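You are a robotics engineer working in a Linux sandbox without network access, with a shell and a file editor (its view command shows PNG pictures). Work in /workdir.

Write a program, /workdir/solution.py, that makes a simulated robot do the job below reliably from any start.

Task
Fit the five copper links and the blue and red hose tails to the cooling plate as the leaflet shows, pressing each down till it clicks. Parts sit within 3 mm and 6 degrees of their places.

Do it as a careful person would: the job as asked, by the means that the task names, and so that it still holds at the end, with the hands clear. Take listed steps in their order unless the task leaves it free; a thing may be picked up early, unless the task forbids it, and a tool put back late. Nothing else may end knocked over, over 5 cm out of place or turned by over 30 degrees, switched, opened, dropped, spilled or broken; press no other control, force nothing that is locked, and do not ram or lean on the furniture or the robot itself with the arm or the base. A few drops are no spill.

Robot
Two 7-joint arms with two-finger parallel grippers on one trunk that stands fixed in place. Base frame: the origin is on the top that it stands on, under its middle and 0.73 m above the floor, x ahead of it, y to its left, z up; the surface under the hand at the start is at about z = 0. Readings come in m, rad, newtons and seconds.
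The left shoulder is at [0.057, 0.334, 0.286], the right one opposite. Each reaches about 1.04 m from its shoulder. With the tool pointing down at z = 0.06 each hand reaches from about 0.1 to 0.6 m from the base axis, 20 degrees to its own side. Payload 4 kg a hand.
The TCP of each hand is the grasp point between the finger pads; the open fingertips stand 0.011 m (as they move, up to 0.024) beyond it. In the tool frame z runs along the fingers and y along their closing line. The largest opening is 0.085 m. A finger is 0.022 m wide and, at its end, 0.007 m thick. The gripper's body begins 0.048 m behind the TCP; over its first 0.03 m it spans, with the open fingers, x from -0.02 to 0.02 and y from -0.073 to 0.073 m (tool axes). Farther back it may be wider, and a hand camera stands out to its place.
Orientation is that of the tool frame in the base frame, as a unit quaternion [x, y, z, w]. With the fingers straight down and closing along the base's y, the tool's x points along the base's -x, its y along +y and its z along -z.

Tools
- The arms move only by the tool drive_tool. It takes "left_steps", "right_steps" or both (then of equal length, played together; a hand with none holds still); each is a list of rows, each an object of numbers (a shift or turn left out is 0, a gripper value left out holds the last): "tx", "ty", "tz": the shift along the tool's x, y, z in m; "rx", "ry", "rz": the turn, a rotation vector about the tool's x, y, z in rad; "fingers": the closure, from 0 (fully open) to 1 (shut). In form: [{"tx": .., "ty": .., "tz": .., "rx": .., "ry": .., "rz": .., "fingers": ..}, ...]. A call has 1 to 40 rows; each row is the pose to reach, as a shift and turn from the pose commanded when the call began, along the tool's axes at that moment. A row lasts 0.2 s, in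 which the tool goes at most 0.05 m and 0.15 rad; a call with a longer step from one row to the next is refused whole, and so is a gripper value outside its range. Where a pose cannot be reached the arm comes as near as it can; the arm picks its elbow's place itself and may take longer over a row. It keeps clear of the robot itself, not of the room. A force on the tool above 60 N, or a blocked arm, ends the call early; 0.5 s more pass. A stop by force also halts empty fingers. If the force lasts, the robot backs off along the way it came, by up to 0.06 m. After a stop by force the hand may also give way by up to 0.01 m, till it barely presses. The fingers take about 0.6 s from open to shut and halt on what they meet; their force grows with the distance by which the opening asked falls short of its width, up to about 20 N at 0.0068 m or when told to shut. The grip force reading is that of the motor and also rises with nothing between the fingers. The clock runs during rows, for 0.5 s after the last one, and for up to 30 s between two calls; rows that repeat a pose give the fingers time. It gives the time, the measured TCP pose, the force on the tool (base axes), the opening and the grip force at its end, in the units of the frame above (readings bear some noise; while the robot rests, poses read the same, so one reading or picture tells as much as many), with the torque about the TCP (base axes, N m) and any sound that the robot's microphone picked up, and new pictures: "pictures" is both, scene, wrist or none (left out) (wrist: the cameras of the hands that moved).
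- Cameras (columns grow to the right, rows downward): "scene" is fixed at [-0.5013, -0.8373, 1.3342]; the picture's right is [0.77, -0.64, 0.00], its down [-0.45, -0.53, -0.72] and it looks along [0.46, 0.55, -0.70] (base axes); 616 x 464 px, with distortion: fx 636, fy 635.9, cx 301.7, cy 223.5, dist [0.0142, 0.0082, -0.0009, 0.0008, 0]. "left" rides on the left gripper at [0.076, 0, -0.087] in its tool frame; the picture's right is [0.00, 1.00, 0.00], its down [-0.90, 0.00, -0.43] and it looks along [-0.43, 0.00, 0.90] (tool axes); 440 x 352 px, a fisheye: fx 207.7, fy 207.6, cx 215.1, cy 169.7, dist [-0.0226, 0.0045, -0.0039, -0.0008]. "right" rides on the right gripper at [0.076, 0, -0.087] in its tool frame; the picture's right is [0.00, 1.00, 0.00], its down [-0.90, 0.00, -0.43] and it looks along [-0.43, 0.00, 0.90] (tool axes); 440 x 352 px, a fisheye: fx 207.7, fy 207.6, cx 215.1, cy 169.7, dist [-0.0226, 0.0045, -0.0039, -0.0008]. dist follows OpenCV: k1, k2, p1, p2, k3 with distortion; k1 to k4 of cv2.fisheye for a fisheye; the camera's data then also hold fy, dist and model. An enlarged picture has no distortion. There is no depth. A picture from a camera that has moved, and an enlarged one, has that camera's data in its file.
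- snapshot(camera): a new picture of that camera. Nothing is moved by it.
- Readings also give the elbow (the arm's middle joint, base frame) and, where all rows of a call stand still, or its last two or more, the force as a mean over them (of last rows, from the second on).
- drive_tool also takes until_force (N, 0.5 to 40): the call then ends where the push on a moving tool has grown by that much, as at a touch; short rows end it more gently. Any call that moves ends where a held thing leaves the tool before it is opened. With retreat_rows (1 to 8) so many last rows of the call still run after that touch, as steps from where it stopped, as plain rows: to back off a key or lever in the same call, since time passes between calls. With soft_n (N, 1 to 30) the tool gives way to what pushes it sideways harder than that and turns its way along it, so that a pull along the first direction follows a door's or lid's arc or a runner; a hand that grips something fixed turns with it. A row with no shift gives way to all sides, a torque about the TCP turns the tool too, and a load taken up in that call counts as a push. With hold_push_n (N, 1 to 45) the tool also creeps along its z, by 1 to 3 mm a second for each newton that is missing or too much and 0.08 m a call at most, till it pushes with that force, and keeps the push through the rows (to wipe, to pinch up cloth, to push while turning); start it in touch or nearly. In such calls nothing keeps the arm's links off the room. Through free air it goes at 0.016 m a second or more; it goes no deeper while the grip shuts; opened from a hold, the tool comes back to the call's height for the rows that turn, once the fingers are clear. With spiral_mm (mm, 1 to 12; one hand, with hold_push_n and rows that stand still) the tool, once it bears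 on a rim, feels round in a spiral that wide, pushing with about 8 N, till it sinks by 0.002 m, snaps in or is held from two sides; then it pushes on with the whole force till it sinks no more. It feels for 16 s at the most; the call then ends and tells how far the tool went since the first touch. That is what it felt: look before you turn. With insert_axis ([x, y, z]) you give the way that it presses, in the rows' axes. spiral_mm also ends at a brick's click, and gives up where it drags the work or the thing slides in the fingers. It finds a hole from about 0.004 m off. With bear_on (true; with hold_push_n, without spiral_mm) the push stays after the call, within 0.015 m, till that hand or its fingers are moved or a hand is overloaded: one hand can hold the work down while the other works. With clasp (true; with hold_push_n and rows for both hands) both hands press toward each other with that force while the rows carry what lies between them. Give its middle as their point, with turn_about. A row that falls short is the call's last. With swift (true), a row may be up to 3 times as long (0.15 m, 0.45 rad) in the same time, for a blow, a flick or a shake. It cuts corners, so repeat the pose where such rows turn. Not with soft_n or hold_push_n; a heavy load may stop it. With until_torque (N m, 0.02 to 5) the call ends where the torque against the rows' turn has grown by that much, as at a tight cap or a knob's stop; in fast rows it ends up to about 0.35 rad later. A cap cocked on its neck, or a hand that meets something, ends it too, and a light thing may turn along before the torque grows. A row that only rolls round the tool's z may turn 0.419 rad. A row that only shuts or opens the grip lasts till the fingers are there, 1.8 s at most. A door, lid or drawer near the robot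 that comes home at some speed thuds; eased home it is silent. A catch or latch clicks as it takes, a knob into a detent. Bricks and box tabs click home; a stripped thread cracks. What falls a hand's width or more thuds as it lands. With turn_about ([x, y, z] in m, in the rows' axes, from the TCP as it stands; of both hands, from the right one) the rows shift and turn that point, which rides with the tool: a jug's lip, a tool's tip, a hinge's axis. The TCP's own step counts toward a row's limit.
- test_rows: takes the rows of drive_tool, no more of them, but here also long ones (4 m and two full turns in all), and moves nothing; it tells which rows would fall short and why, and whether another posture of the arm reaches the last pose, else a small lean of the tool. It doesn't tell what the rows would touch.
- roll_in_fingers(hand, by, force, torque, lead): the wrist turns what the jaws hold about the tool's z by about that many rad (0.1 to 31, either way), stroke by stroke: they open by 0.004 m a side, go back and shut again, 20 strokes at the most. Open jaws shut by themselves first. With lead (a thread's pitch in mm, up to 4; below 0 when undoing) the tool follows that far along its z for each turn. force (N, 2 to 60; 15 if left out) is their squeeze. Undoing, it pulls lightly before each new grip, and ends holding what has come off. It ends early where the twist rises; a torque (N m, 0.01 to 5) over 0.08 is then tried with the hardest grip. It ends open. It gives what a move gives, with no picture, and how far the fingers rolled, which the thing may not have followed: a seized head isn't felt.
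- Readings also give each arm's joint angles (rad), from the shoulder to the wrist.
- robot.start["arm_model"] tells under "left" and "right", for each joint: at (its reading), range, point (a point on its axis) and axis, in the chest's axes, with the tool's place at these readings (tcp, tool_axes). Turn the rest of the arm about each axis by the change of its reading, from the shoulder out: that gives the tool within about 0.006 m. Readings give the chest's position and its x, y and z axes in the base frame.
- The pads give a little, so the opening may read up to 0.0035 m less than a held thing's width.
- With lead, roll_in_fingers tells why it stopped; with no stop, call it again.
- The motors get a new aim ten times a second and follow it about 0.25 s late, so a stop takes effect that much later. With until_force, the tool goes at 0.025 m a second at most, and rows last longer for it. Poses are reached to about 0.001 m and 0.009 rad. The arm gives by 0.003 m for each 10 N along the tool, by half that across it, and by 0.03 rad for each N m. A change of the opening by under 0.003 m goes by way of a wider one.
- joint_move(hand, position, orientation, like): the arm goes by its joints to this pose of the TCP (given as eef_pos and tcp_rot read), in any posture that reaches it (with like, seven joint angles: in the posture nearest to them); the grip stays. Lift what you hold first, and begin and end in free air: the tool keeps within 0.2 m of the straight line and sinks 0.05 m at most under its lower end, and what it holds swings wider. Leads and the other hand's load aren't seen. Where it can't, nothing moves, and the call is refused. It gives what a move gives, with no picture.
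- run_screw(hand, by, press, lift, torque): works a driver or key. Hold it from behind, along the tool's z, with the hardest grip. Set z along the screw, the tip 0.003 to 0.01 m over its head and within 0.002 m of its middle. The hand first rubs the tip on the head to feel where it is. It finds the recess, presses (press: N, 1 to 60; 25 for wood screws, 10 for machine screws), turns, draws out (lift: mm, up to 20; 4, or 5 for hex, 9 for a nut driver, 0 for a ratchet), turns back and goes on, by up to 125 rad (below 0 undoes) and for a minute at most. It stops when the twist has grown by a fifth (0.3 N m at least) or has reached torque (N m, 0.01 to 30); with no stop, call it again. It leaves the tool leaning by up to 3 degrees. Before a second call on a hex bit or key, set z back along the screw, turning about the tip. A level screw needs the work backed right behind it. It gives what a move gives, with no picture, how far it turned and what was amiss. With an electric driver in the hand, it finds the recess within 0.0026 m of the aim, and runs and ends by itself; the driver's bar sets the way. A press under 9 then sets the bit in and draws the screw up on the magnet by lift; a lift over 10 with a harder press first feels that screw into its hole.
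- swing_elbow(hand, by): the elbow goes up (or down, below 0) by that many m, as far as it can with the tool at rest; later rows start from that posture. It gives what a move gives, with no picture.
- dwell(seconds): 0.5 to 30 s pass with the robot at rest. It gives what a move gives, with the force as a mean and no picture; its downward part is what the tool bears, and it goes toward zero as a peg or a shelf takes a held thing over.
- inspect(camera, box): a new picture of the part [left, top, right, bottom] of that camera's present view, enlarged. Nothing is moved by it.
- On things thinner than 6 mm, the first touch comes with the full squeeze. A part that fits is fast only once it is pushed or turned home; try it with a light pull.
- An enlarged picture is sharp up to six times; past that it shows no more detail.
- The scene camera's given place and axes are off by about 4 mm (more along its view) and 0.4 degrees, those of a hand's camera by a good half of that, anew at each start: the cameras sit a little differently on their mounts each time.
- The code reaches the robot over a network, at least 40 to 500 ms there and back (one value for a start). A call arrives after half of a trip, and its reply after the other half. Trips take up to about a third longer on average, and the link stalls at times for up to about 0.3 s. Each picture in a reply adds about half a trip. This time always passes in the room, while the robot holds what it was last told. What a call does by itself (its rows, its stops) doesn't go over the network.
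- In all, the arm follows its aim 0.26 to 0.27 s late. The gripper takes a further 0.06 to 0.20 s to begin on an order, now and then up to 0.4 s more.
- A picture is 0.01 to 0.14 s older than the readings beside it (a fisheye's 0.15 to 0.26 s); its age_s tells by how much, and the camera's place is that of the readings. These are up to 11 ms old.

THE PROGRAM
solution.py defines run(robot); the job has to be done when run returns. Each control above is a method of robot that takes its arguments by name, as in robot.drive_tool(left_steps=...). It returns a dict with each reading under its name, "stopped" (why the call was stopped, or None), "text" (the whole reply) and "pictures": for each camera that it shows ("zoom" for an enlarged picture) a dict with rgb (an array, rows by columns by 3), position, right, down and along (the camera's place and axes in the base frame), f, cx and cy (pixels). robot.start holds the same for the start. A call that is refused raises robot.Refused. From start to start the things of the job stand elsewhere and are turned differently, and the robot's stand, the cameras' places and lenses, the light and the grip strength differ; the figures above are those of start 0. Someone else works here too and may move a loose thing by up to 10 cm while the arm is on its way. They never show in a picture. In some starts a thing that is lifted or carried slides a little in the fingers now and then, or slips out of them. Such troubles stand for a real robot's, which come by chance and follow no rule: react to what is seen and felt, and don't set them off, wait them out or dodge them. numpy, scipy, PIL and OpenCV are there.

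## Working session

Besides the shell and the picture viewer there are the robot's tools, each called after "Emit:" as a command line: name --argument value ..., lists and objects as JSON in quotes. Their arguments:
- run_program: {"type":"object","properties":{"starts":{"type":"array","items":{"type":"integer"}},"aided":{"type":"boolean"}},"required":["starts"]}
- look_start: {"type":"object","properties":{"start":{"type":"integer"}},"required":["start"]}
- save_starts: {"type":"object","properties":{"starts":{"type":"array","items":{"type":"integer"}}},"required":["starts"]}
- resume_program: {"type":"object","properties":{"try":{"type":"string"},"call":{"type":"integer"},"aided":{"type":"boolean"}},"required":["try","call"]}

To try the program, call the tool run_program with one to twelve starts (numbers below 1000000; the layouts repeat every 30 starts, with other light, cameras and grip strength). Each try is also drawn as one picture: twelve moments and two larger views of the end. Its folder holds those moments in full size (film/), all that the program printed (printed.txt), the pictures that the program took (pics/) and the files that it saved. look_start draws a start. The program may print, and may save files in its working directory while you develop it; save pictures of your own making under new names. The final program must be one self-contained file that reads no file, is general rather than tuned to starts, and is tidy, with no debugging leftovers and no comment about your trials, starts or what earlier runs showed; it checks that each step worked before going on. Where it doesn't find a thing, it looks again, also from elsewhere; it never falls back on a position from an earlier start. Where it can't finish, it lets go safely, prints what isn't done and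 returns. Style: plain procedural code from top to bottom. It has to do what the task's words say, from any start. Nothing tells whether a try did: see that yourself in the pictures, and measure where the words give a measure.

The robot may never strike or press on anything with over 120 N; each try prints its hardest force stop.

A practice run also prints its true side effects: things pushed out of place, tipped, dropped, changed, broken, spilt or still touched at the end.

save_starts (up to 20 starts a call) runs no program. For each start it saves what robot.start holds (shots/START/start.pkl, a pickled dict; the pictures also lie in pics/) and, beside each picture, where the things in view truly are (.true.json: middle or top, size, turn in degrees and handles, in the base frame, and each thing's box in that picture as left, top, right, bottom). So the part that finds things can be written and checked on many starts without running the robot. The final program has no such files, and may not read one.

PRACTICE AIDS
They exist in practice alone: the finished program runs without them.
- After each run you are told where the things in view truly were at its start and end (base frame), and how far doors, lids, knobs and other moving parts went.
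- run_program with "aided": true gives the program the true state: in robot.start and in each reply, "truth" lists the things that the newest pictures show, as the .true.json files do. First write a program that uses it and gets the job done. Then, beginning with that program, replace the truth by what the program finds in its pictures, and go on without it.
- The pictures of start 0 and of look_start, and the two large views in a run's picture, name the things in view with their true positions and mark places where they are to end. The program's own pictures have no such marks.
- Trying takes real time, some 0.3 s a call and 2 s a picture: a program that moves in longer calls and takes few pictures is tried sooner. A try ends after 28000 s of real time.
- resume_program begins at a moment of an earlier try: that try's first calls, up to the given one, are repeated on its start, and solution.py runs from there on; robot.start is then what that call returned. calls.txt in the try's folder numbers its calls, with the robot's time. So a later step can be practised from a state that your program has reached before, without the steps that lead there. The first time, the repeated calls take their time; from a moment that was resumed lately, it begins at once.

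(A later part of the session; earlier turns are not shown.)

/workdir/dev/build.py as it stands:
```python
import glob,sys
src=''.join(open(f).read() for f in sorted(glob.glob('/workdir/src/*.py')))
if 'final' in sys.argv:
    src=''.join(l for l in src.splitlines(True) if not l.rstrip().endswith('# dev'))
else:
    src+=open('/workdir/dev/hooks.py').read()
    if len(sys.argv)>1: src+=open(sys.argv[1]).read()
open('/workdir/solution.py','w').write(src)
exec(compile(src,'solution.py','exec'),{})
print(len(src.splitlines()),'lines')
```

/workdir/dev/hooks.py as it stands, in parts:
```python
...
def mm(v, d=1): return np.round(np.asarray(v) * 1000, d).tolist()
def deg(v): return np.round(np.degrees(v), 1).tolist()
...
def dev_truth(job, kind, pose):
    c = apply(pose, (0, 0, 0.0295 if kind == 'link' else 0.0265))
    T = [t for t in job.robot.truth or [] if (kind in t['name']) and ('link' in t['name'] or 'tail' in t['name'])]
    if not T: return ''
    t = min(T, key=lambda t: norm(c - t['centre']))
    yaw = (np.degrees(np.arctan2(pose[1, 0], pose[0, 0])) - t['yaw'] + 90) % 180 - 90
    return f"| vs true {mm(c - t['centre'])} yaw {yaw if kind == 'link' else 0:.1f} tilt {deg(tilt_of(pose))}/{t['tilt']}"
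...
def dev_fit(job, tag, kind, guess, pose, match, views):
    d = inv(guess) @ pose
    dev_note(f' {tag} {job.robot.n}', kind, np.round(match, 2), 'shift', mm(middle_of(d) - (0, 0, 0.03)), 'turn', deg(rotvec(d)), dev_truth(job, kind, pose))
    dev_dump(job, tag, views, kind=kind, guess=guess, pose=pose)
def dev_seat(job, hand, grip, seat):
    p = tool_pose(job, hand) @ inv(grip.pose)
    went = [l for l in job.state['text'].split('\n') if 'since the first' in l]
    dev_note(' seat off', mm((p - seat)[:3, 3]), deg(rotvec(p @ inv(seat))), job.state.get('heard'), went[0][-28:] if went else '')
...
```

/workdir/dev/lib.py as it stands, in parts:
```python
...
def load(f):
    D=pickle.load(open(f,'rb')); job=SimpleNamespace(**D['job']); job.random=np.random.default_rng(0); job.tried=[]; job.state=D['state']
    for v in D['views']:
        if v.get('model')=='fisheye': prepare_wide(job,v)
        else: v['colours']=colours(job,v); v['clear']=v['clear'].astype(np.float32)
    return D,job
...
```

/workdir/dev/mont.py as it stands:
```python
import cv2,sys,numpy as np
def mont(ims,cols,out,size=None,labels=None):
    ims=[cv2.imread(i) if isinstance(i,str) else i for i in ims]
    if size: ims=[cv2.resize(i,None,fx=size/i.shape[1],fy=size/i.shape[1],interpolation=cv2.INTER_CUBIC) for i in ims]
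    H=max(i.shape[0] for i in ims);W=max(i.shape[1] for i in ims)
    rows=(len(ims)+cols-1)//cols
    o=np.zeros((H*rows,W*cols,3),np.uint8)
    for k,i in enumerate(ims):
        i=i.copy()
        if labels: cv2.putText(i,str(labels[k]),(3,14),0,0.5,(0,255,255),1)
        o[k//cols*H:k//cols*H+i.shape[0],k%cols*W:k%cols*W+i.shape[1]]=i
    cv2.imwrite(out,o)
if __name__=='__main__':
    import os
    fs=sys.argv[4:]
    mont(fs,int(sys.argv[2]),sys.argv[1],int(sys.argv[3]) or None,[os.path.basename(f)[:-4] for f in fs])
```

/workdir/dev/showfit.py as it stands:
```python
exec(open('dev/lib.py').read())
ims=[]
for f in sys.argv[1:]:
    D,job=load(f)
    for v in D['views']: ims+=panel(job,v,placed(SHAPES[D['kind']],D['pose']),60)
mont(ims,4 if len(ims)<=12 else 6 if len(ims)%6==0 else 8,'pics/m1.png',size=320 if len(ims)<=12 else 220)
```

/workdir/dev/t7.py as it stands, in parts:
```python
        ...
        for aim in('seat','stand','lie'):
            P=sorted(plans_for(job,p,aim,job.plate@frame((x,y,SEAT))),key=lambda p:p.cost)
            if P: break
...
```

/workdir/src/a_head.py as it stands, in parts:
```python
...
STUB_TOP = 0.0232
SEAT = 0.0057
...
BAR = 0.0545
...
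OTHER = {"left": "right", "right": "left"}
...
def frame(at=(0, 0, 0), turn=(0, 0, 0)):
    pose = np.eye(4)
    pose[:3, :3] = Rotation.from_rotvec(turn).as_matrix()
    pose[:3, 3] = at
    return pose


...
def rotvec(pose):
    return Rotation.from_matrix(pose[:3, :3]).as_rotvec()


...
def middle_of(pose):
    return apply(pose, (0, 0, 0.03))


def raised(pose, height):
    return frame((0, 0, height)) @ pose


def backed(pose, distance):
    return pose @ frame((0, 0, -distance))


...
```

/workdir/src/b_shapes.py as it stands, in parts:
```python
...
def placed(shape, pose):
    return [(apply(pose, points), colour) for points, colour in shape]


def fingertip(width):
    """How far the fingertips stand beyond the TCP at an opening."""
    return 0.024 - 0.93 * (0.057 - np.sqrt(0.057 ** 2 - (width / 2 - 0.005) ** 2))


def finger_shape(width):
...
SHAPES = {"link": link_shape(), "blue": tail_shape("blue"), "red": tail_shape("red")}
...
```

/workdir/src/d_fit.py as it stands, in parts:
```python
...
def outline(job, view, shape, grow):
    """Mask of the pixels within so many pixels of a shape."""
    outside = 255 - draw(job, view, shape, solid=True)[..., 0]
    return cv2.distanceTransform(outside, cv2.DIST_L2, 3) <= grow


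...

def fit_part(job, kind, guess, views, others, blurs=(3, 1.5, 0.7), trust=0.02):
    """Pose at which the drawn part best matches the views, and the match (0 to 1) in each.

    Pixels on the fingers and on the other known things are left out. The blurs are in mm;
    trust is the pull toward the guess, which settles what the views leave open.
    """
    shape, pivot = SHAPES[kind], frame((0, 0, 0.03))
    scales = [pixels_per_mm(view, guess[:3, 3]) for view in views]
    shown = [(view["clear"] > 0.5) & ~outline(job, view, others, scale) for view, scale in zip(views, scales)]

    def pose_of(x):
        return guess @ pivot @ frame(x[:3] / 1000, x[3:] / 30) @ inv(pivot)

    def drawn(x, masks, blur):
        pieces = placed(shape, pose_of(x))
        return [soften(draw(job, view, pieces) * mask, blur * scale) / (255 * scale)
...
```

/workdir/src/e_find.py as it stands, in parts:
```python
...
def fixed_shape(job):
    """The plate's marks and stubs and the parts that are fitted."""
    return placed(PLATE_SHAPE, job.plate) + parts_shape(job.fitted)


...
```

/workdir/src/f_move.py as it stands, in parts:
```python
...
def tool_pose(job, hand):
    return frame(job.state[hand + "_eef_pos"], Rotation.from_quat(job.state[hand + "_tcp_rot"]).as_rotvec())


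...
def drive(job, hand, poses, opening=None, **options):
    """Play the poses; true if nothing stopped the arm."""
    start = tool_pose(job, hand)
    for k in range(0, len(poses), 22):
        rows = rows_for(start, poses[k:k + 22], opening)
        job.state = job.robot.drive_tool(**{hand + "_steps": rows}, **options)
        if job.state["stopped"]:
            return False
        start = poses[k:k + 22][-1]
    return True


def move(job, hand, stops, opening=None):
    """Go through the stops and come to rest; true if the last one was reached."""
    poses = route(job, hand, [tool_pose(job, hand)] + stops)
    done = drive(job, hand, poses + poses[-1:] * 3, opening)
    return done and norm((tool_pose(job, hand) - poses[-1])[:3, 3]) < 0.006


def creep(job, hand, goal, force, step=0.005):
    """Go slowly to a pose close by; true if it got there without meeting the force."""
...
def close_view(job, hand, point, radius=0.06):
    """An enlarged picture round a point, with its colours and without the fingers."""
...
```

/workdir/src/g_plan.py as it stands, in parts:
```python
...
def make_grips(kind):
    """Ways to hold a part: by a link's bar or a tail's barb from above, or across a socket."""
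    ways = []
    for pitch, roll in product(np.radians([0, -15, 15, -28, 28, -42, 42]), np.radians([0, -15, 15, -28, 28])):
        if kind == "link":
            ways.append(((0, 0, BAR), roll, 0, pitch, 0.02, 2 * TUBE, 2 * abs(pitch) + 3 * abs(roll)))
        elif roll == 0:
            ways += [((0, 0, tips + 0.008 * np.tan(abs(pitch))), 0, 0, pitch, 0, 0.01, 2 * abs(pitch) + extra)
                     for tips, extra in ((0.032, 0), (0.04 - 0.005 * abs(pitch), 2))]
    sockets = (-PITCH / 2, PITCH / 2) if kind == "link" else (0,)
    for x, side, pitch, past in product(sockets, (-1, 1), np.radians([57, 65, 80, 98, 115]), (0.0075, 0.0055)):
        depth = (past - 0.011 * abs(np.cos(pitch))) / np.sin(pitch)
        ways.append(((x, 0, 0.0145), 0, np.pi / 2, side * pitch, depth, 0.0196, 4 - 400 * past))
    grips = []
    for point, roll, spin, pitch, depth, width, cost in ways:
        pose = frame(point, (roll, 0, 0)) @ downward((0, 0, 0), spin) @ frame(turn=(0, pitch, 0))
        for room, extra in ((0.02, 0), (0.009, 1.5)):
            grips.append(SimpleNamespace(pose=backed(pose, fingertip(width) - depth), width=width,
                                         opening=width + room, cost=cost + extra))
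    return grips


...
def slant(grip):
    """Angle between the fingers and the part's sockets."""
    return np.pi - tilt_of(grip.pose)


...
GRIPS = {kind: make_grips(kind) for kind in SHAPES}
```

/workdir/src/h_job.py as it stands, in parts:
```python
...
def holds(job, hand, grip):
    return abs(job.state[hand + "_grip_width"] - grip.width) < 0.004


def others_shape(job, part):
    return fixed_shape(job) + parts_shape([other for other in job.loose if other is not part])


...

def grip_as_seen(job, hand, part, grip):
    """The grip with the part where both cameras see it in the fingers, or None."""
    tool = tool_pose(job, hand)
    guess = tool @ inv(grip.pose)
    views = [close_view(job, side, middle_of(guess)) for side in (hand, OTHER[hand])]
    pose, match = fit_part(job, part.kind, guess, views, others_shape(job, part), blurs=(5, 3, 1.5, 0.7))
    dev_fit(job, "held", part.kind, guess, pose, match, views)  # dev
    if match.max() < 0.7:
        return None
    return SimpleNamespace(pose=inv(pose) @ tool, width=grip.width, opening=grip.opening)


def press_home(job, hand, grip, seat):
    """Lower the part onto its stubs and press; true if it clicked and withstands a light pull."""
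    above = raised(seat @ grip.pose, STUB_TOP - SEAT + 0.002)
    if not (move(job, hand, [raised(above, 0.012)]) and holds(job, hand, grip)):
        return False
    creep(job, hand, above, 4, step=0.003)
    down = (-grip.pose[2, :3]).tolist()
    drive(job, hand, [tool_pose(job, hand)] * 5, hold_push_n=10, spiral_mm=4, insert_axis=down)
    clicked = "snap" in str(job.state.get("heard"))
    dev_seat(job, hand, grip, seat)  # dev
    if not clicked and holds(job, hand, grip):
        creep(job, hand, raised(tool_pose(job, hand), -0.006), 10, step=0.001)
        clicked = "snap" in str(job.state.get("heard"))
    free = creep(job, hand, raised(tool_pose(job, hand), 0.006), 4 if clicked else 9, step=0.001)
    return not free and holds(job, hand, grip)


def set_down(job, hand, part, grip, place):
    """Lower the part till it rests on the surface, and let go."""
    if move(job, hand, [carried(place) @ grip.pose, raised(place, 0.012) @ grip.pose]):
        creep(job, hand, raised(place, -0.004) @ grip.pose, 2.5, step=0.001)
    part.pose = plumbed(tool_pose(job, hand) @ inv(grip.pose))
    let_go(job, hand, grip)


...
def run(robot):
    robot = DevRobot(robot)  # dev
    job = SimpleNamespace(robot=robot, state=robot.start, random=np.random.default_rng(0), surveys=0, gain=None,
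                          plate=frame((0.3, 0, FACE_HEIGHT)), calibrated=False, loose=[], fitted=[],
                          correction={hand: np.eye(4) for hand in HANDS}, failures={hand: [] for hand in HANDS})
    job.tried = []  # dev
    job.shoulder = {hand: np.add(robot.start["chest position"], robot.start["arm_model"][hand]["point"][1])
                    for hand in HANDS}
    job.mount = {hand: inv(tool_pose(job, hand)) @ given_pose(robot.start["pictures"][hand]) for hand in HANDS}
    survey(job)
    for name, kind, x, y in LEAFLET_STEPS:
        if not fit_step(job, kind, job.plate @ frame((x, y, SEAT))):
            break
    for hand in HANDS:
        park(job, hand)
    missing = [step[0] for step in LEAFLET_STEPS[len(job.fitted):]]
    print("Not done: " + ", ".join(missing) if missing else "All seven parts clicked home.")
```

View /workdir/runs/012_start0/film.png

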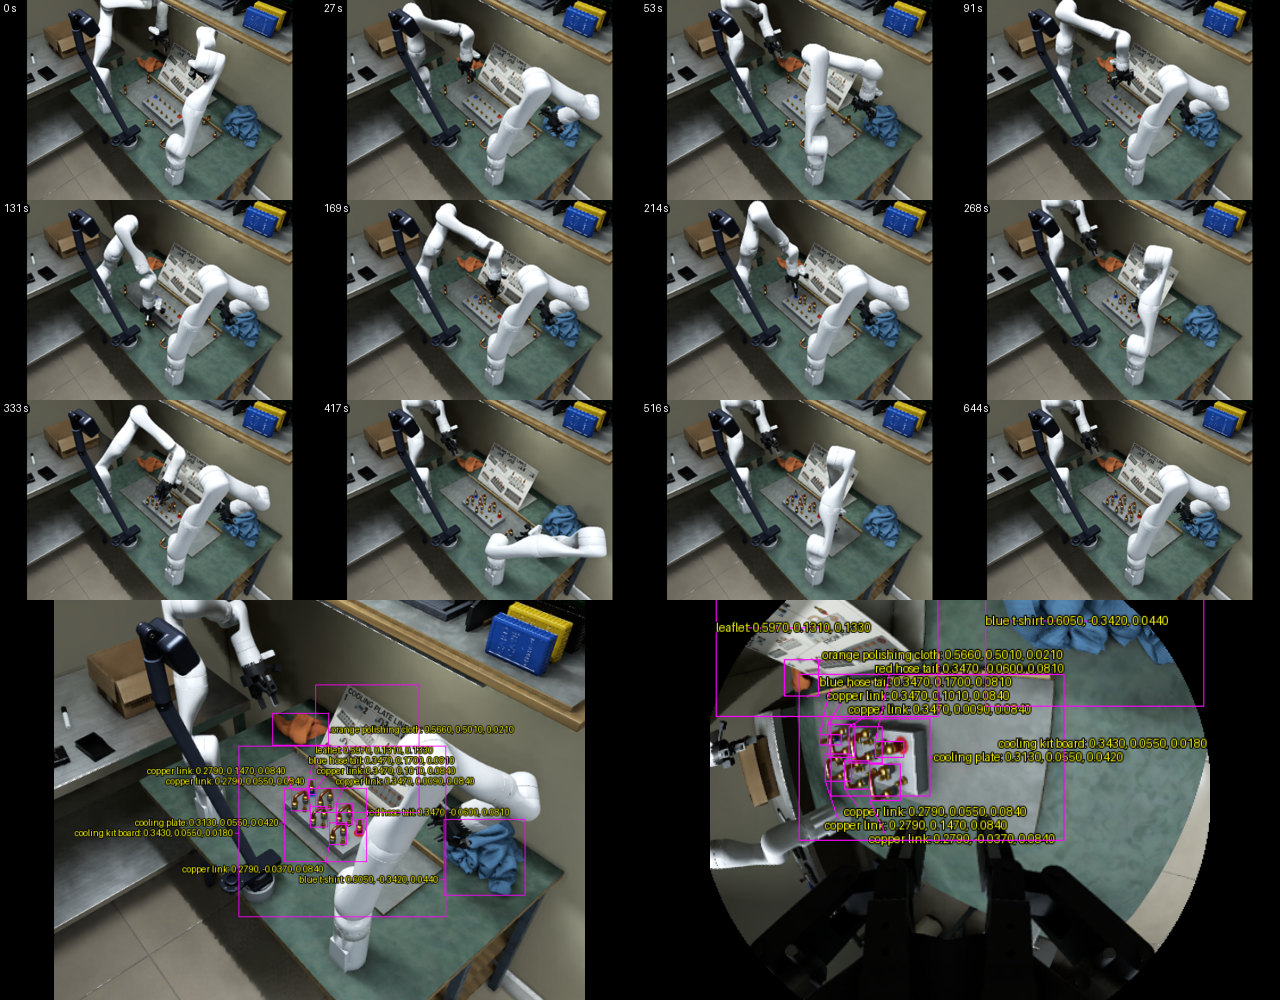

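```bash
cd /workdir && python3 - <<'E'
import re
def sub(f,a,b,n=1):
    s=open(f).read(); assert s.count(a)>=1,(f,a); open(f,'w').write(s.replace(a,b) if n==0 else s.replace(a,b,n))
sub('src/h_job.py','job.plate @ frame((x, y, SEAT)))','job.plate @ frame((x, y, SEAT), (0, 0, np.pi / 2)))')
sub('src/d_fit.py','blurs=(3, 1.5, 0.7), trust=0.02):','blurs=(3, 1.5, 0.7), trust=0.02, pivot=frame((0, 0, 0.03))):')
sub('src/d_fit.py','''    trust is the pull toward the guess, which settles what the views leave open.
    """
    shape, pivot = SHAPES[kind], frame((0, 0, 0.03))
''','''    trust is the pull toward the guess along and about the pivot's axes, which settles what
    the views leave open.
    """
    shape = SHAPES[kind]
''')
sub('src/g_plan.py','''        for room, extra in ((0.02, 0), (0.009, 1.5)):
            grips.append(SimpleNamespace(pose=backed(pose, fingertip(width) - depth), width=width,
''','''        axis = (1, 0, 0) if point[2] == BAR else (0, 0, 1)
        pinch = np.eye(4)
        pinch[:3] = np.c_[axis, pose[:3, 1], np.cross(axis, pose[:3, 1]), point]
        for room, extra in ((0.02, 0), (0.009, 1.5)):
            grips.append(SimpleNamespace(pose=backed(pose, fingertip(width) - depth), pinch=pinch, width=width,
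''')
E
cat > dev/t8.py <<'E'
# in-hand fit variants on held dumps
exec(open('dev/lib.py').read())
exec(open('dev/hooks.py').read())
files=sorted(glob.glob(sys.argv[1]))
for f in files:
    D,job=load(f); kind=D['kind']; guess=D['guess']; job.robot=SimpleNamespace(truth=D['truth'])
    hand=D['views'][0]['hand']; tool=tool_pose(job,hand); gp=inv(guess)@tool
    g=min(GRIPS[kind],key=lambda g:norm((g.pose-gp)*(1,1,1,20)))
    guess=tool@inv(g.pose)
    w=job.state[hand+'_grip_width']
    fs=finger_shape(w)[:6]
    gap=placed([(np.vstack([fs[k][0],fs[k+1][0]]),None) for k in (0,2,4)],tool)
    part=min(job.loose,key=lambda p:(p.kind!=kind,0)) if job.loose else None
    others=fixed_shape(job)
    print(f[5:],kind,f'slant {np.degrees(slant(g)):.0f}','nominal',dev_truth(job,kind,guess))
    for name,mask,trust in [('lock',(0,0),[.02,5,.02,.05,.05,5]),('lock+own',(1,0),[.02,5,.02,.05,.05,5]),('lock+both',(1,1),[.02,5,.02,.05,.05,5])]:
        V=[dict(v,clear=v['clear']*~outline(job,v,gap,0)) if m else v for v,m in zip(D['views'],mask)]
        pose,match=fit_part(job,kind,guess,V,others,blurs=(5,3,1.5,.7),trust=np.array(trust),pivot=g.pinch)
        d=inv(guess@g.pinch)@pose@g.pinch
        print(f'   {name:10s}',np.round(match,2),mm(d[:3,3]),deg(rotvec(d)),dev_truth(job,kind,pose))
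E
python3 dev/t8.py 'runs/012_start0/*held.pkl'
```

```text
012_start0/059_held.pkl link slant 0 nominal | vs true [-0.5, -0.0, -1.9] yaw -0.3 tilt 0.3/1
   lock       [0.75 0.96] [1.4, -0.0, -1.9] [0.7, -1.2, -0.0] | vs true [0.4, 0.3, -0.0] yaw -0.3 tilt 1.6/1
   lock+own   [0.92 0.96] [1.4, -0.0, -1.9] [0.6, -1.3, -0.0] | vs true [0.4, 0.3, -0.0] yaw -0.3 tilt 1.6/1
   lock+both  [0.92 0.96] [1.4, -0.0, -1.9] [0.6, -1.3, -0.0] | vs true [0.4, 0.3, -0.0] yaw -0.3 tilt 1.6/1
012_start0/076_held.pkl link slant 0 nominal | vs true [-0.4, -0.0, -0.8] yaw 0.2 tilt 0.2/1
   lock       [0.8  0.97] [0.5, -0.0, -0.2] [-0.0, -0.6, 0.1] | vs true [-0.2, -0.0, -0.6] yaw 0.2 tilt 0.5/1
   lock+own   [0.94 0.97] [0.6, -0.0, -0.3] [-0.1, -0.7, 0.0] | vs true [-0.2, -0.1, -0.5] yaw 0.2 tilt 0.5/1
   lock+both  [0.94 0.97] [0.6, -0.0, -0.3] [-0.1, -0.7, 0.0] | vs true [-0.2, -0.1, -0.5] yaw 0.2 tilt 0.5/1
012_start0/093_held.pkl blue slant 0 nominal | vs true [-0.7, 1.0, 0.4] yaw 0.0 tilt 0.1/0
   lock       [0.78 0.95] [-0.2, 0.0, 1.6] [-2.4, -3.2, -0.0] | vs true [0.4, 0.4, 0.2] yaw 0.0 tilt 3.3/0
   lock+own   [0.94 0.95] [-0.2, 0.0, 1.3] [-2.3, -2.7, -0.0] | vs true [0.3, 0.4, 0.2] yaw 0.0 tilt 2.8/0
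   lock+both  [0.95 0.95] [-0.2, 0.1, 1.5] [-1.5, -3.0, -0.1] | vs true [0.4, 0.4, 0.2] yaw 0.0 tilt 3.1/0
012_start0/111_held.pkl red slant 0 nominal | vs true [-0.8, 0.3, 1.1] yaw 0.0 tilt 0.3/0
   lock       [0.78 0.93] [-1.6, -0.0, -0.7] [1.1, 0.7, 0.0] | vs true [-1.2, -0.1, -0.5] yaw 0.0 tilt 1.0/0
   lock+own   [0.94 0.93] [-1.4, -0.0, -0.0] [0.4, -1.2, -0.0] | vs true [-0.9, 0.2, -0.3] yaw 0.0 tilt 0.9/0
   lock+both  [0.94 0.93] [-1.4, -0.0, 0.1] [0.6, -1.9, -0.0] | vs true [-0.9, 0.3, -0.3] yaw 0.0 tilt 1.6/0
012_start0/119_held.pkl red slant 0 nominal | vs true [-0.1, 0.6, 1.2] yaw 0.0 tilt 7.3/5
   lock       [0.77 0.93] [-1.0, -0.1, -0.7] [-0.7, -3.0, 0.0] | vs true [-0.8, 0.1, 0.1] yaw 0.0 tilt 5.3/5
   lock+own   [0.93 0.93] [-0.9, -0.1, -0.2] [1.8, -4.3, 0.1] | vs true [-0.5, 0.3, 0.3] yaw 0.0 tilt 4.8/5
   lock+both  [0.94 0.93] [-0.8, -0.0, -0.2] [-0.6, -4.5, 0.1] | vs true [-0.5, 0.3, 0.4] yaw 0.0 tilt 4.8/5
012_start0/136_held.pkl link slant 28 nominal | vs true [-0.6, 0.3, 4.7] yaw 0.2 tilt 0.2/4
   lock       [0.8  0.96] [-1.4, -0.0, 5.5] [-0.4, 3.6, -0.0] | vs true [-0.4, 0.2, -0.7] yaw 0.3 tilt 3.8/4
   lock+own   [0.67 0.96] [-1.5, -0.0, 5.3] [-0.1, 3.6, 0.0] | vs true [-0.5, 0.3, -0.6] yaw 0.2 tilt 3.8/4
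   lock+both  [0.67 0.96] [-1.5, -0.0, 5.3] [-0.2, 3.5, 0.0] | vs true [-0.5, 0.3, -0.6] yaw 0.2 tilt 3.8/4
012_start0/154_held.pkl link slant 28 nominal | vs true [-0.2, -0.1, 0.2] yaw 0.0 tilt 0.5/0
   lock       [0.95 0.95] [-0.3, -0.1, 0.7] [1.1, -1.3, -0.1] | vs true [-1.0, 0.5, -0.5] yaw 0.2 tilt 1.3/0
   lock+own   [0.97 0.95] [-0.3, -0.1, 0.6] [1.0, -1.3, -0.1] | vs true [-1.0, 0.5, -0.5] yaw 0.2 tilt 1.3/0
   lock+both  [0.97 0.95] [-0.3, -0.1, 0.6] [1.0, -1.3, -0.1] | vs true [-1.0, 0.5, -0.5] yaw 0.2 tilt 1.3/0
012_start0/172_held.pkl link slant 98 nominal | vs true [1.3, 1.1, -1.7] yaw -0.1 tilt 98.3/98
   lock       [0.9  0.98] [-2.9, 0.1, 0.9] [0.4, -0.2, 0.0] | vs true [-1.2, -0.1, -0.5] yaw -0.1 tilt 98.1/98
   lock+own   [0.88 0.98] [-3.0, 0.1, 0.9] [0.4, -0.3, 0.0] | vs true [-1.2, -0.1, -0.4] yaw -0.1 tilt 98.0/98
   lock+both  [0.88 0.98] [-2.9, 0.1, 0.9] [0.5, -0.4, 0.0] | vs true [-1.1, -0.1, -0.5] yaw -0.1 tilt 98.0/98
012_start0/189_held.pkl link slant 57 nominal | vs true [-0.8, 0.2, -1.8] yaw -0.1 tilt 0.3/1
   lock       [0.95 0.92] [1.7, -0.1, 1.3] [0.5, 1.8, 0.3] | vs true [-0.8, 0.8, 0.1] yaw 0.4 tilt 1.6/1
   lock+own   [0.94 0.92] [1.7, -0.1, 1.0] [0.2, 1.6, 0.3] | vs true [-0.8, 0.7, 0.1] yaw 0.2 tilt 1.5/1
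   lock+both  [0.94 0.91] [1.4, -0.3, 1.3] [0.4, 1.4, 0.3] | vs true [-1.0, 1.0, -0.3] yaw 0.4 tilt 1.2/1
012_start0/280_held.pkl link slant 0 nominal | vs true [-1.4, -0.5, -1.3] yaw 0.1 tilt 0.4/0
   lock       [0.83 0.93] [1.2, 0.0, -0.7] [-0.9, -0.6, 0.0] | vs true [-0.4, -0.8, -0.6] yaw 0.1 tilt 1.3/0
   lock+own   [0.97 0.93] [1.2, 0.0, -0.8] [-0.5, -0.6, 0.1] | vs true [-0.5, -0.7, -0.5] yaw 0.0 tilt 1.2/0
   lock+both  [0.97 0.93] [1.2, 0.0, -0.8] [-0.5, -0.6, 0.1] | vs true [-0.5, -0.7, -0.5] yaw 0.0 tilt 1.2/0
012_start0/288_held.pkl link slant 0 nominal | vs true [-0.5, 0.3, -2.4] yaw -0.6 tilt 2.8/0
   lock       [0.84 0.94] [1.3, 0.0, -2.2] [-0.3, -3.5, -0.0] | vs true [-0.9, 0.1, -0.1] yaw -0.5 tilt 0.8/0
   lock+own   [0.98 0.94] [1.3, 0.0, -2.3] [-0.2, -3.5, -0.0] | vs true [-0.9, 0.1, 0.0] yaw -0.6 tilt 0.8/0
   lock+both  [0.98 0.94] [1.3, 0.0, -2.3] [-0.2, -3.5, -0.0] | vs true [-0.9, 0.1, 0.0] yaw -0.6 tilt 0.8/0
```

```bash
cd /workdir && python3 - <<'E'
def sub(f,a,b):
    s=open(f).read(); assert s.count(a)==1,(f,a,s.count(a)); open(f,'w').write(s.replace(a,b))
s=open('src/h_job.py').read()
a=s.index('def grip_as_seen'); b=s.index('def set_down')
s=s[:a]+'''def grip_as_seen(job, hand, part, grip):
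    """The grip with the part where both cameras see it in the fingers, or None."""
    tool = tool_pose(job, hand)
    guess = tool @ inv(grip.pose)
    views = [close_view(job, side, middle_of(guess)) for side in (hand, OTHER[hand])]
    fingers = [points for points, _ in finger_shape(grip.width)]
    shade = placed([(np.vstack(fingers[k:k + 2]), None) for k in (0, 2, 4)], tool)
    trust = np.array([0.02, 5, 0.02, 0.05, 0.05 if part.kind == "link" else 0.2, 5])
    for turn in 0.45 * np.array([(0, 0, 0), (0, 1, 0), (0, -1, 0), (1, 0, 0), (-1, 0, 0)]):
        start = guess @ grip.pinch @ frame(turn=turn) @ inv(grip.pinch)
        pose, match = fit_part(job, part.kind, start, views, others_shape(job, part) + shade,
                               (5, 3, 1.5, 0.7), trust, grip.pinch)
        dev_fit(job, "held", part.kind, guess, pose, match, views)  # dev
        if match[1] > 0.8 or match.mean() > 0.75:
            return SimpleNamespace(**dict(vars(grip), pose=inv(pose) @ tool))
    return None


def press_home(job, hand, grip, seat):
    """Lower the part onto its stubs and press; true if it clicked and withstands a light pull."""
    above = raised(seat @ grip.pose, STUB_TOP - SEAT + 0.002)
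    if not (move(job, hand, [raised(above, 0.012)]) and holds(job, hand, grip)):
        return False
    creep(job, hand, above, 4, step=0.003)
    down = (-grip.pose[2, :3]).tolist()
    drive(job, hand, [tool_pose(job, hand)] * 5, hold_push_n=10, spiral_mm=4, insert_axis=down)
    clicked = "snap" in str(job.state.get("heard"))
    dev_seat(job, hand, grip, seat)  # dev
    if not clicked and holds(job, hand, grip):
        creep(job, hand, raised(tool_pose(job, hand), -0.006), 10, step=0.001)
        clicked = "snap" in str(job.state.get("heard"))
    free = creep(job, hand, raised(tool_pose(job, hand), 0.006), 4 if clicked else 9, step=0.001)
    return not free and holds(job, hand, grip)


'''+s[b:]
open('src/h_job.py','w').write(s)
sub('src/f_move.py','''        job.state = job.robot.drive_tool(**{hand + "_steps": rows}, **options)
''','''        try:
            job.state = job.robot.drive_tool(**{hand + "_steps": rows}, **options)
        except job.robot.Refused:
            return False
''')
sub('dev/t7.py','frame((x,y,SEAT))','frame((x,y,SEAT),(0,0,np.pi/2))')
E
python3 dev/build.py && timeout 550 python3 dev/t7.py | cut -c1-330
```

```text
1108 lines
0 8 l*[0.16, -0.137]:lie l c2.9 sl98 | l*[0.16, -0.137]:stand l c2.9 sl57
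1 3 l*[0.173, 0.304]:stand l c6.1 sl57 | l*[0.173, 0.304]:lie r c5.4 sl115
2 2 
3 2 
4 4 
5 2 
6 5 r*[0.177, -0.14]:lie l c3.3 sl80 | r*[0.177, -0.14]:stand l c5.7 sl65
7 2 
8 4 l*[0.151, -0.239]:lie l c6.2 sl98 | l*[0.151, -0.239]:stand l c6.3 sl65
9 6 l*[0.163, -0.244]:lie l c3.5 sl65 | l*[0.163, -0.244]:lie l c3.7 sl98 | r*[0.377, -0.488]:stand r c4.6 sl65 | r*[0.377, -0.488]:stand r c4.1 sl57
10 2 
11 2 
12 2 l[0.114, 0.021]:seat r c2.7 sl28
13 2 
14 4 l*[0.164, -0.061]:stand l c4.7 sl65 | l*[0.164, -0.061]:lie l c3.5 sl98
15 3 l*[0.159, -0.159]:stand l c5.8 sl65 | l*[0.159, -0.159]:lie l c3.7 sl115
16 4 b*[0.118, 0.031]:lie l c3.2 sl98 | b*[0.118, 0.031]:lie r c3.2 sl80
17 3 l*[0.108, 0.183]:lie r c4.0 sl98 | l*[0.108, 0.183]:stand r c3.3 sl65
18 4 l*[0.113, 0.175]:lie r c3.2 sl80 | l*[0.113, 0.175]:lie r c3.2 sl80
19 1 
20 2 
21 1 
22 2 
23 3 
24 2 
25 8 
26 2 r*[0.174, -0.222]:stand l c8.4 sl65 | r*[0.174, -0.222]:stand r c4.2 sl57
27 4 l*[0.169, 0.296]:stand l c3.6 sl57 | l*[0.169, 0.296]:lie r c4.3 sl115
28 5 l*[0.167, 0.09]:lie r c2.9 sl98 | l*[0.167, 0.09]:lie r c2.8 sl98 | NONEblue[0.173, -0.307]0 | NONEblue[0.173, -0.307]180
29 5 l*[0.158, 0.051]:lie l c3.2 sl80 | l*[0.158, 0.051]:stand r c6.4 sl65
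```

Emit:
run_program --starts '[1,2,3,4,6,28]' --aided true

```text
start 1: the program ran to its end; ended at 821 s after 366 calls; force stops 0; side effects: none; picture: runs/013_start1/film.png
truly, at the start (base frame, m): copper link middle [0.329, 0.316, 0.042], turned -92.0 degrees; copper link middle [0.173, 0.304, 0.009], turned -168.0 degrees; copper link middle [0.425, 0.312, 0.042], turned -97.0 degrees; copper link middle [0.204, 0.064, 0.037], turned 117.0 degrees; copper link middle [0.425, -0.319, 0.042], turned 158.0 degrees; blue hose tail middle [0.194, -0.207, 0.026], turned 50.0 degrees; red hose tail middle [0.425, -0.007, 0.038], turned 20.0 degrees; leaflet middle [0.611, -0.048, 0.133], turned -85.0 degrees; orange polishing cloth middle [0.566, 0.451, 0.021]; cooling plate middle [0.313, 0.005, 0.042], turned -90.0 degrees; cooling kit board middle [0.343, 0.005, 0.018], turned -90.0 degrees; blue t-shirt middle [0.605, -0.392, 0.044]
truly, at the end (base frame, m): copper link middle [0.279, 0.005, 0.084], turned -90.0 degrees; copper link middle [0.279, -0.087, 0.084], turned 90.0 degrees; copper link middle [0.347, -0.041, 0.084], turned 90.0 degrees; copper link middle [0.279, 0.097, 0.084], turned 90.0 degrees; copper link middle [0.347, 0.051, 0.084], turned -90.0 degrees; blue hose tail middle [0.347, 0.12, 0.081], turned 64.0 degrees; red hose tail middle [0.347, -0.11, 0.081], turned 7.0 degrees; orange polishing cloth middle [0.566, 0.451, 0.021]; blue t-shirt middle [0.605, -0.392, 0.044]; leaflet middle [0.611, -0.048, 0.133], turned -85.0 degrees; cooling plate middle [0.313, 0.005, 0.042], turned -90.0 degrees; cooling kit board middle [0.343, 0.005, 0.018], turned -90.0 degrees
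All seven parts clicked home.

start 2: the program ran to its end; ended at 425 s after 171 calls; force stops 0; side effects: none; picture: runs/013_start2/film.png
truly, at the start (base frame, m): copper link middle [0.197, 0.184, 0.037], turned 175.0 degrees; copper link middle [0.246, 0.289, 0.042], turned 180.0 degrees; copper link middle [0.386, 0.187, 0.042], turned 152.0 degrees; copper link middle [0.453, -0.198, 0.042], turned 91.0 degrees; copper link middle [0.186, -0.127, 0.03], turned 48.0 degrees; blue hose tail middle [0.407, -0.003, 0.038], turned 2.0 degrees; red hose tail middle [0.423, -0.139, 0.038], turned -86.0 degrees; cooling plate middle [0.313, 0.005, 0.042], turned -90.0 degrees; cooling kit board middle [0.343, 0.005, 0.018], turned -90.0 degrees; leaflet middle [0.608, 0.064, 0.133], turned -94.0 degrees; blue t-shirt middle [0.605, -0.392, 0.044]; orange polishing cloth middle [0.566, 0.451, 0.021]
truly, at the end (base frame, m): copper link middle [0.279, 0.005, 0.084], turned -90.0 degrees; copper link middle [0.279, -0.087, 0.084], turned -90.0 degrees; copper link middle [0.347, 0.051, 0.084], turned 90.0 degrees; copper link middle [0.279, 0.097, 0.084], turned 90.0 degrees; copper link middle [0.347, -0.041, 0.084], turned 90.0 degrees; blue hose tail middle [0.347, 0.12, 0.081], turned -44.0 degrees; red hose tail middle [0.347, -0.11, 0.081], turned -28.0 degrees; orange polishing cloth middle [0.566, 0.451, 0.021]; blue t-shirt middle [0.605, -0.392, 0.044]; leaflet middle [0.608, 0.064, 0.133], turned -94.0 degrees; cooling plate middle [0.313, 0.005, 0.042], turned -90.0 degrees; cooling kit board middle [0.343, 0.005, 0.018], turned -90.0 degrees
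All seven parts clicked home.

start 3: the program ran to its end; ended at 1374 s after 617 calls; force stops 0; side effects: none; picture: runs/013_start3/film.png
truly, at the start (base frame, m): copper link middle [0.435, 0.095, 0.042], turned 150.0 degrees; copper link middle [0.477, 0.24, 0.037], turned -10.0 degrees; copper link middle [0.183, 0.218, 0.03], turned 57.0 degrees; copper link middle [0.205, -0.345, 0.037], turned 148.0 degrees; copper link middle [0.421, -0.354, 0.042], turned -164.0 degrees; blue hose tail middle [0.444, -0.237, 0.038], turned -172.0 degrees; red hose tail middle [0.182, -0.221, 0.026], turned 24.0 degrees; cooling plate middle [0.313, -0.045, 0.042], turned -90.0 degrees; cooling kit board middle [0.343, -0.045, 0.018], turned -90.0 degrees; leaflet middle [0.606, -0.077, 0.133], turned -89.0 degrees; blue t-shirt middle [0.605, -0.442, 0.044]
truly, at the end (base frame, m): copper link middle [0.279, 0.047, 0.084], turned 90.0 degrees; copper link middle [0.473, 0.19, 0.028], turned 17.0 degrees; copper link middle [0.347, -0.091, 0.084], turned 90.0 degrees; copper link middle [0.279, -0.045, 0.084], turned 90.0 degrees; copper link middle [0.347, 0.001, 0.084], turned -90.0 degrees; blue hose tail middle [0.347, 0.07, 0.081], turned -56.0 degrees; red hose tail middle [0.347, -0.16, 0.081], turned 42.0 degrees; orange polishing cloth middle [0.566, 0.401, 0.021]; blue t-shirt middle [0.605, -0.442, 0.044]; cooling plate middle [0.313, -0.045, 0.042], turned -90.0 degrees; leaflet middle [0.606, -0.077, 0.133], turned -89.0 degrees; cooling kit board middle [0.343, -0.045, 0.018], turned -90.0 degrees
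Not done: near right link

start 4: the program ran to its end; ended at 2324 s after 828 calls; force stops 0; side effects: none; picture: runs/013_start4/film.png
truly, at the start (base frame, m): copper link middle [0.401, 0.256, 0.042], turned -146.0 degrees; copper link middle [0.42, 0.056, 0.042], turned 111.0 degrees; copper link middle [0.261, 0.315, 0.042], turned 169.0 degrees; copper link middle [0.272, -0.28, 0.042], turned 30.0 degrees; copper link middle [0.201, -0.053, 0.037], turned 42.0 degrees; blue hose tail middle [0.217, -0.194, 0.038], turned -158.0 degrees; red hose tail middle [0.443, -0.266, 0.038], turned 168.0 degrees; leaflet middle [0.623, -0.063, 0.133], turned -88.0 degrees; orange polishing cloth middle [0.566, 0.451, 0.021]; cooling plate middle [0.313, 0.005, 0.042], turned -90.0 degrees; cooling kit board middle [0.343, 0.005, 0.018], turned -90.0 degrees; blue t-shirt middle [0.605, -0.392, 0.044]
truly, at the end (base frame, m): copper link middle [0.381, 0.291, 0.042], turned 180.0 degrees; copper link middle [0.3, 0.23, 0.042], turned 150.0 degrees; copper link middle [0.261, 0.315, 0.042], turned 169.0 degrees; copper link middle [0.272, -0.28, 0.042], turned 30.0 degrees; copper link middle [0.199, -0.051, 0.037], turned 42.0 degrees; blue hose tail middle [0.217, -0.194, 0.038], turned -158.0 degrees; red hose tail middle [0.443, -0.266, 0.038], turned 168.0 degrees; orange polishing cloth middle [0.566, 0.451, 0.021]; blue t-shirt middle [0.605, -0.392, 0.044]; leaflet middle [0.623, -0.063, 0.133], turned -88.0 degrees; cooling plate middle [0.313, 0.005, 0.042], turned -90.0 degrees; cooling kit board middle [0.343, 0.005, 0.018], turned -90.0 degrees
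Not done: far left link, far right link, blue hose tail, red hose tail, near left link, near middle link, near right link

start 6: the program ran to its end; ended at 1143 s after 478 calls; force stops 0; side effects: none; picture: runs/013_start6/film.png
truly, at the start (base frame, m): copper link middle [0.405, 0.277, 0.042], turned -31.0 degrees; copper link middle [0.405, -0.097, 0.042], turned -83.0 degrees; copper link middle [0.184, 0.133, 0.036], turned -19.0 degrees; copper link middle [0.388, -0.418, 0.037], turned -77.0 degrees; copper link middle [0.274, -0.357, 0.042], turned -139.0 degrees; blue hose tail middle [0.192, -0.028, 0.026], turned -74.0 degrees; red hose tail middle [0.177, -0.14, 0.009], turned -88.0 degrees; cooling plate middle [0.313, -0.045, 0.042], turned -90.0 degrees; leaflet middle [0.603, -0.091, 0.133], turned -90.0 degrees; cooling kit board middle [0.343, -0.045, 0.018], turned -90.0 degrees; orange polishing cloth middle [0.566, 0.401, 0.021]; blue t-shirt middle [0.605, -0.442, 0.044]
truly, at the end (base frame, m): copper link middle [0.347, 0.001, 0.084], turned -90.0 degrees; copper link middle [0.279, 0.047, 0.084], turned -90.0 degrees; copper link middle [0.279, -0.045, 0.084], turned -90.0 degrees; copper link middle [0.339, -0.221, 0.043], turned 94.0 degrees; copper link middle [0.347, -0.091, 0.084], turned -90.0 degrees; blue hose tail middle [0.347, 0.07, 0.081], turned -76.0 degrees; red hose tail middle [0.347, -0.16, 0.081], turned -22.0 degrees; orange polishing cloth middle [0.566, 0.401, 0.021]; blue t-shirt middle [0.605, -0.442, 0.044]; leaflet middle [0.603, -0.091, 0.133], turned -90.0 degrees; cooling plate middle [0.313, -0.045, 0.042], turned -90.0 degrees; cooling kit board middle [0.343, -0.045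, 0.018], turned -90.0 degrees
Not done: near right link

start 28: the program ran to its end; ended at 748 s after 296 calls; force stops 0; side effects: none; picture: runs/013_start28/film.png
truly, at the start (base frame, m): copper link middle [0.239, 0.209, 0.042], turned 131.0 degrees; copper link middle [0.227, -0.168, 0.042], turned -84.0 degrees; copper link middle [0.167, 0.09, 0.009], turned -31.0 degrees; copper link middle [0.218, -0.348, 0.037], turned 18.0 degrees; copper link middle [0.439, -0.228, 0.042], turned -134.0 degrees; blue hose tail middle [0.173, -0.307, 0.009], turned -108.0 degrees; red hose tail middle [0.163, -0.272, 0.026], turned 75.0 degrees; leaflet middle [0.594, -0.114, 0.133], turned -88.0 degrees; cooling plate middle [0.313, -0.095, 0.042], turned -90.0 degrees; blue t-shirt middle [0.605, -0.492, 0.044]; cooling kit board middle [0.343, -0.095, 0.018], turned -90.0 degrees
truly, at the end (base frame, m): copper link middle [0.347, -0.141, 0.084], turned 90.0 degrees; copper link middle [0.279, -0.095, 0.084], turned -90.0 degrees; copper link middle [0.279, -0.187, 0.084], turned -90.0 degrees; copper link middle [0.279, -0.003, 0.084], turned 90.0 degrees; copper link middle [0.347, -0.049, 0.084], turned -90.0 degrees; blue hose tail middle [0.347, 0.02, 0.081], turned 12.0 degrees; red hose tail middle [0.347, -0.21, 0.081], turned 45.0 degrees; orange polishing cloth middle [0.566, 0.351, 0.021]; blue t-shirt middle [0.605, -0.492, 0.044]; cooling plate middle [0.313, -0.095, 0.042], turned -90.0 degrees; leaflet middle [0.594, -0.114, 0.133], turned -88.0 degrees; cooling kit board middle [0.343, -0.095, 0.018], turned -90.0 degrees
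All seven parts clicked home.
```

```bash
cd /workdir; cat > dev/lg.sh <<'E'
#!/bin/bash
# compact log: lg.sh folder [from] [to]
grep -v '^  \.' runs/$1/log.txt | sed -E 's/ J\[[^]]*\]//; s/stopped in row ([0-9]+) \((left|right) hand\): /R\1 /; s/the force on the tool changed.*/force/; s/it sank and bears.*/sank/; s/; the commanded.*//; s/, /,/g; s/\.0([],])/\1/g; s/until_force/uf/; s/hold_push_n/hp/; s/ vs true / /' | cut -c1-${W:-170}
E
chmod +x dev/lg.sh; dev/lg.sh 013_start4 | head -50
```

```text
SURVEY 48 t118 plate [313.1,4.8,48.3] -0.0 [15.    0.29] false [0.73]
    l[421,57,41]T0m0.97 l[402,256,41]T0m0.97 l[262,316,42]T0m0.96 l[273,-279,42]T0m0.96 l[201,-53,38]T14m0.96 b[218,-193,42]T0m0.95 r[444,-266,42]T0m0.90
PLAN 48 t118 link [421,57,41] T0 left seat [347,51,54] cost 0.1 slant 0 lean 0 tw -0.5/-0.8 open 0.029
 before 52 link [0.98] shift [-0.1,-1.1,-0.1] turn [-0.1,0.9,-0.8] | [0.2,0.2,-1.8] yaw 0.2 tilt 1.0/0
 held 58 link [0.7  0.61] shift [-0.2,0,1.4] turn [-0,0,0.1] | [0.4,0.1,-0.4] yaw -0.1 tilt 0.5/1
 held 58 link [0.7  0.12] shift [6.1,0.2,11.4] turn [0.5,-22.7,-0] | [0.6,-6.4,9.6] yaw -0.2 tilt 22.4/1
 held 58 link [0.62 0.31] shift [1.6,-0,5.4] turn [-0.2,14.4,0.2] | [0.3,-1.6,3.7] yaw -0.1 tilt 14.7/1
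 held 58 link [0.69 0.57] shift [-0,-0,1.6] turn [1.7,0.8,0.2] | [0.3,-0,-0.2] yaw 0.1 tilt 1.8/1
 held 58 link [0.7 0.6] shift [-0.2,0,1.5] turn [-2,0.3,0.1] | [0.4,0.2,-0.3] yaw -0.1 tilt 2.4/1
 held 61 link [0.72 0.62] shift [-0.2,-0.1,1.3] turn [-0.2,0,0.1] | [-0.1,0.1,-0.9] yaw -0.1 tilt 0.3/0
 held 61 link [0.72 0.15] shift [6.6,0.1,11.7] turn [0.4,-24.3,0] | [0.1,-6.9,9.5] yaw -0.2 tilt 24.5/0
 held 61 link [0.64 0.3 ] shift [2.2,-0.1,5.9] turn [-0.2,15.7,0.1] | [-0.1,-2.1,3.7] yaw -0.1 tilt 15.5/0
 held 61 link [0.72 0.6 ] shift [0.1,-0.1,1.5] turn [1.4,0,0.1] | [-0.1,-0.2,-0.7] yaw -0.1 tilt 1.4/0
 held 61 link [0.72 0.62] shift [0.1,0,1.5] turn [-1.8,0.2,0] | [0,-0.1,-0.7] yaw -0.1 tilt 1.8/0
 held 64 link [0.75 0.62] shift [0.3,0.1,1.5] turn [0.2,0.5,0.1] | [-0.1,-0.6,-0.4] yaw -0.1 tilt 0.4/0
 held 64 link [0.73 0.15] shift [6.8,0.4,11.9] turn [1,-24.4,0.2] | [0.2,-7.4,10.1] yaw -0.2 tilt 24.6/0
 held 64 link [0.67 0.33] shift [1.9,0.1,5.3] turn [-0.1,13.7,0.2] | [-0.1,-2.1,3.5] yaw 0.0 tilt 13.6/0
 held 64 link [0.73 0.61] shift [0.2,0.1,1.4] turn [1.8,0.2,0.2] | [-0.1,-0.6,-0.5] yaw 0.0 tilt 1.8/0
 held 64 link [0.75 0.62] shift [0.3,0.2,1.6] turn [-1.5,0.1,0.1] | [0,-0.7,-0.3] yaw -0.1 tilt 1.5/0
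 held 67 link [0.73 0.61] shift [-0.1,0.1,1.4] turn [0.1,0.1,0.1] | [0.2,0,-0.7] yaw -0.0 tilt 0.1/0
 held 67 link [0.72 0.14] shift [6.4,0.3,11.7] turn [0.7,-23.4,0.1] | [0.4,-6.7,9.7] yaw -0.2 tilt 23.5/0
 held 67 link [0.64 0.31] shift [2,0,6.1] turn [0,15.1,0.1] | [0.1,-2,4] yaw -0.0 tilt 15.0/0
 held 67 link [0.72 0.6 ] shift [0.2,0,1.7] turn [2.1,-0.1,0.1] | [0.2,-0.3,-0.4] yaw -0.1 tilt 2.1/0
 held 67 link [0.73 0.6 ] shift [0.1,0.2,1.6] turn [-1.6,0.4,0] | [0.3,-0.2,-0.5] yaw -0.1 tilt 1.6/0
  ! 70 t195 drive l n20 {'uf': 2.5} p[300.4,230,68.6] w0.0095 F[-0.3,0.1,-0.1]  R17 force
set down
PLAN 72 t198 link [402,256,41] T0 left seat [347,51,54] cost 0.2 slant 0 lean 0 tw 0.8/-0.8 open 0.029
 before 77 link [0.94] shift [-0.6,-0.3,0.1] turn [0.1,1.5,0.1] | [0.5,-0.2,-1.1] yaw -0.2 tilt 1.5/0
 held 84 link [0.69 0.5 ] shift [-0.4,0.5,0.6] turn [0.8,0,0.2] | [0.6,-0.8,-0.8] yaw 0.0 tilt 0.5/0
 held 84 link [0.69 0.09] shift [6.5,0.5,10.2] turn [1.1,-25.2,0.2] | [0.6,-7.9,8.8] yaw -0.0 tilt 25.0/0
 held 84 link [0.55 0.18] shift [2.3,0.4,6.7] turn [0.7,22.7,-0.1] | [0.6,-3.3,5.3] yaw -0.2 tilt 23.0/0
 held 84 link [0.68 0.5 ] shift [-0.4,0.6,0.8] turn [2.3,0.1,0.1] | [0.7,-0.7,-0.6] yaw -0.0 tilt 1.9/0
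 held 84 link [0.69 0.5 ] shift [-0.5,0.3,0.6] turn [-0.4,-0.1,0.2] | [0.4,-0.7,-0.8] yaw 0.1 tilt 0.8/0
 held 87 link [0.72 0.5 ] shift [-0.7,0.3,0.4] turn [0.6,-0.1,0.1] | [0.4,-0.1,-0.2] yaw -0.1 tilt 0.5/0
 held 87 link [0.72 0.1 ] shift [5.9,0.3,9.8] turn [0.7,-24.8,0.1] | [0.4,-6.8,9.3] yaw -0.2 tilt 24.8/0
 held 87 link [0.6  0.16] shift [1,0.2,4.8] turn [0.4,16.9,-0] | [0.3,-1.6,4.2] yaw -0.2 tilt 16.8/0
 held 87 link [0.72 0.51] shift [-0.4,0.4,0.8] turn [2.1,0,0] | [0.5,-0.4,0.2] yaw -0.1 tilt 2.0/0
 held 87 link [0.72 0.49] shift [-0.5,0.2,0.7] turn [-0.7,0.1,0.1] | [0.3,-0.2,0.1] yaw -0.1 tilt 0.8/0
 held 90 link [0.7  0.52] shift [-0.5,0.4,0.8] turn [0.8,0.2,0.2] | [0.1,-0,-0.6] yaw 0.6 tilt 1.1/1
 held 90 link [0.72 0.09] shift [6.5,0.3,10] turn [0.6,-25.2,0.2] | [-0.1,-7.3,8.6] yaw 0.2 tilt 25.1/1
 held 90 link [0.64 0.21] shift [1.4,0.4,4.7] turn [0.8,13.3,0] | [0.1,-1.8,3.3] yaw 0.5 tilt 13.5/1
 held 90 link [0.69 0.52] shift [-0.3,0.6,0.9] turn [2.4,0.5,0.2] | [0.2,-0.2,-0.5] yaw 0.6 tilt 2.8/1
 held 90 link [0.71 0.5 ] shift [-0.1,0.4,1.2] turn [-0.8,0.7,0.1] | [0.1,-0.4,-0.2] yaw 0.4 tilt 0.9/1
 held 93 link [0.71 0.52] shift [-0.4,0.3,0.6] turn [0.5,-0.1,0.1] | [0.2,-0.3,-0.2] yaw -0.0 tilt 0.4/0
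 held 93 link [0.71 0.1 ] shift [6.1,0.3,9.7] turn [0.6,-24.9,0.2] | [0.2,-7.1,9] yaw -0.1 tilt 25.0/0
 held 93 link [0.57 0.19] shift [2.4,0.3,6.8] turn [0.4,22.6,-0.1] | [0.2,-3,6.1] yaw -0.2 tilt 22.6/0
 held 93 link [0.7  0.53] shift [-0.3,0.4,0.9] turn [2,-0.1,0.1] | [0.4,-0.4,0.1] yaw -0.1 tilt 1.9/0
 held 93 link [0.71 0.51] shift [-0.4,0.2,0.7] turn [-0.7,-0.3,0.2] | [0.1,-0.3,-0.1] yaw 0.0 tilt 0.9/0
  ! 96 t270 drive l n17 {'uf': 2.5} p[380.2,289.8,69.7] w0.0096 F[0.3,0.1,0.4]  R15 force
set down
```

```bash
cd /workdir
python3 dev/showfit.py runs/013_start4/058_held.pkl runs/013_start4/084_held.pkl $(ls runs/013_start2/*held.pkl | head -1)
```

```text
(no output)
```

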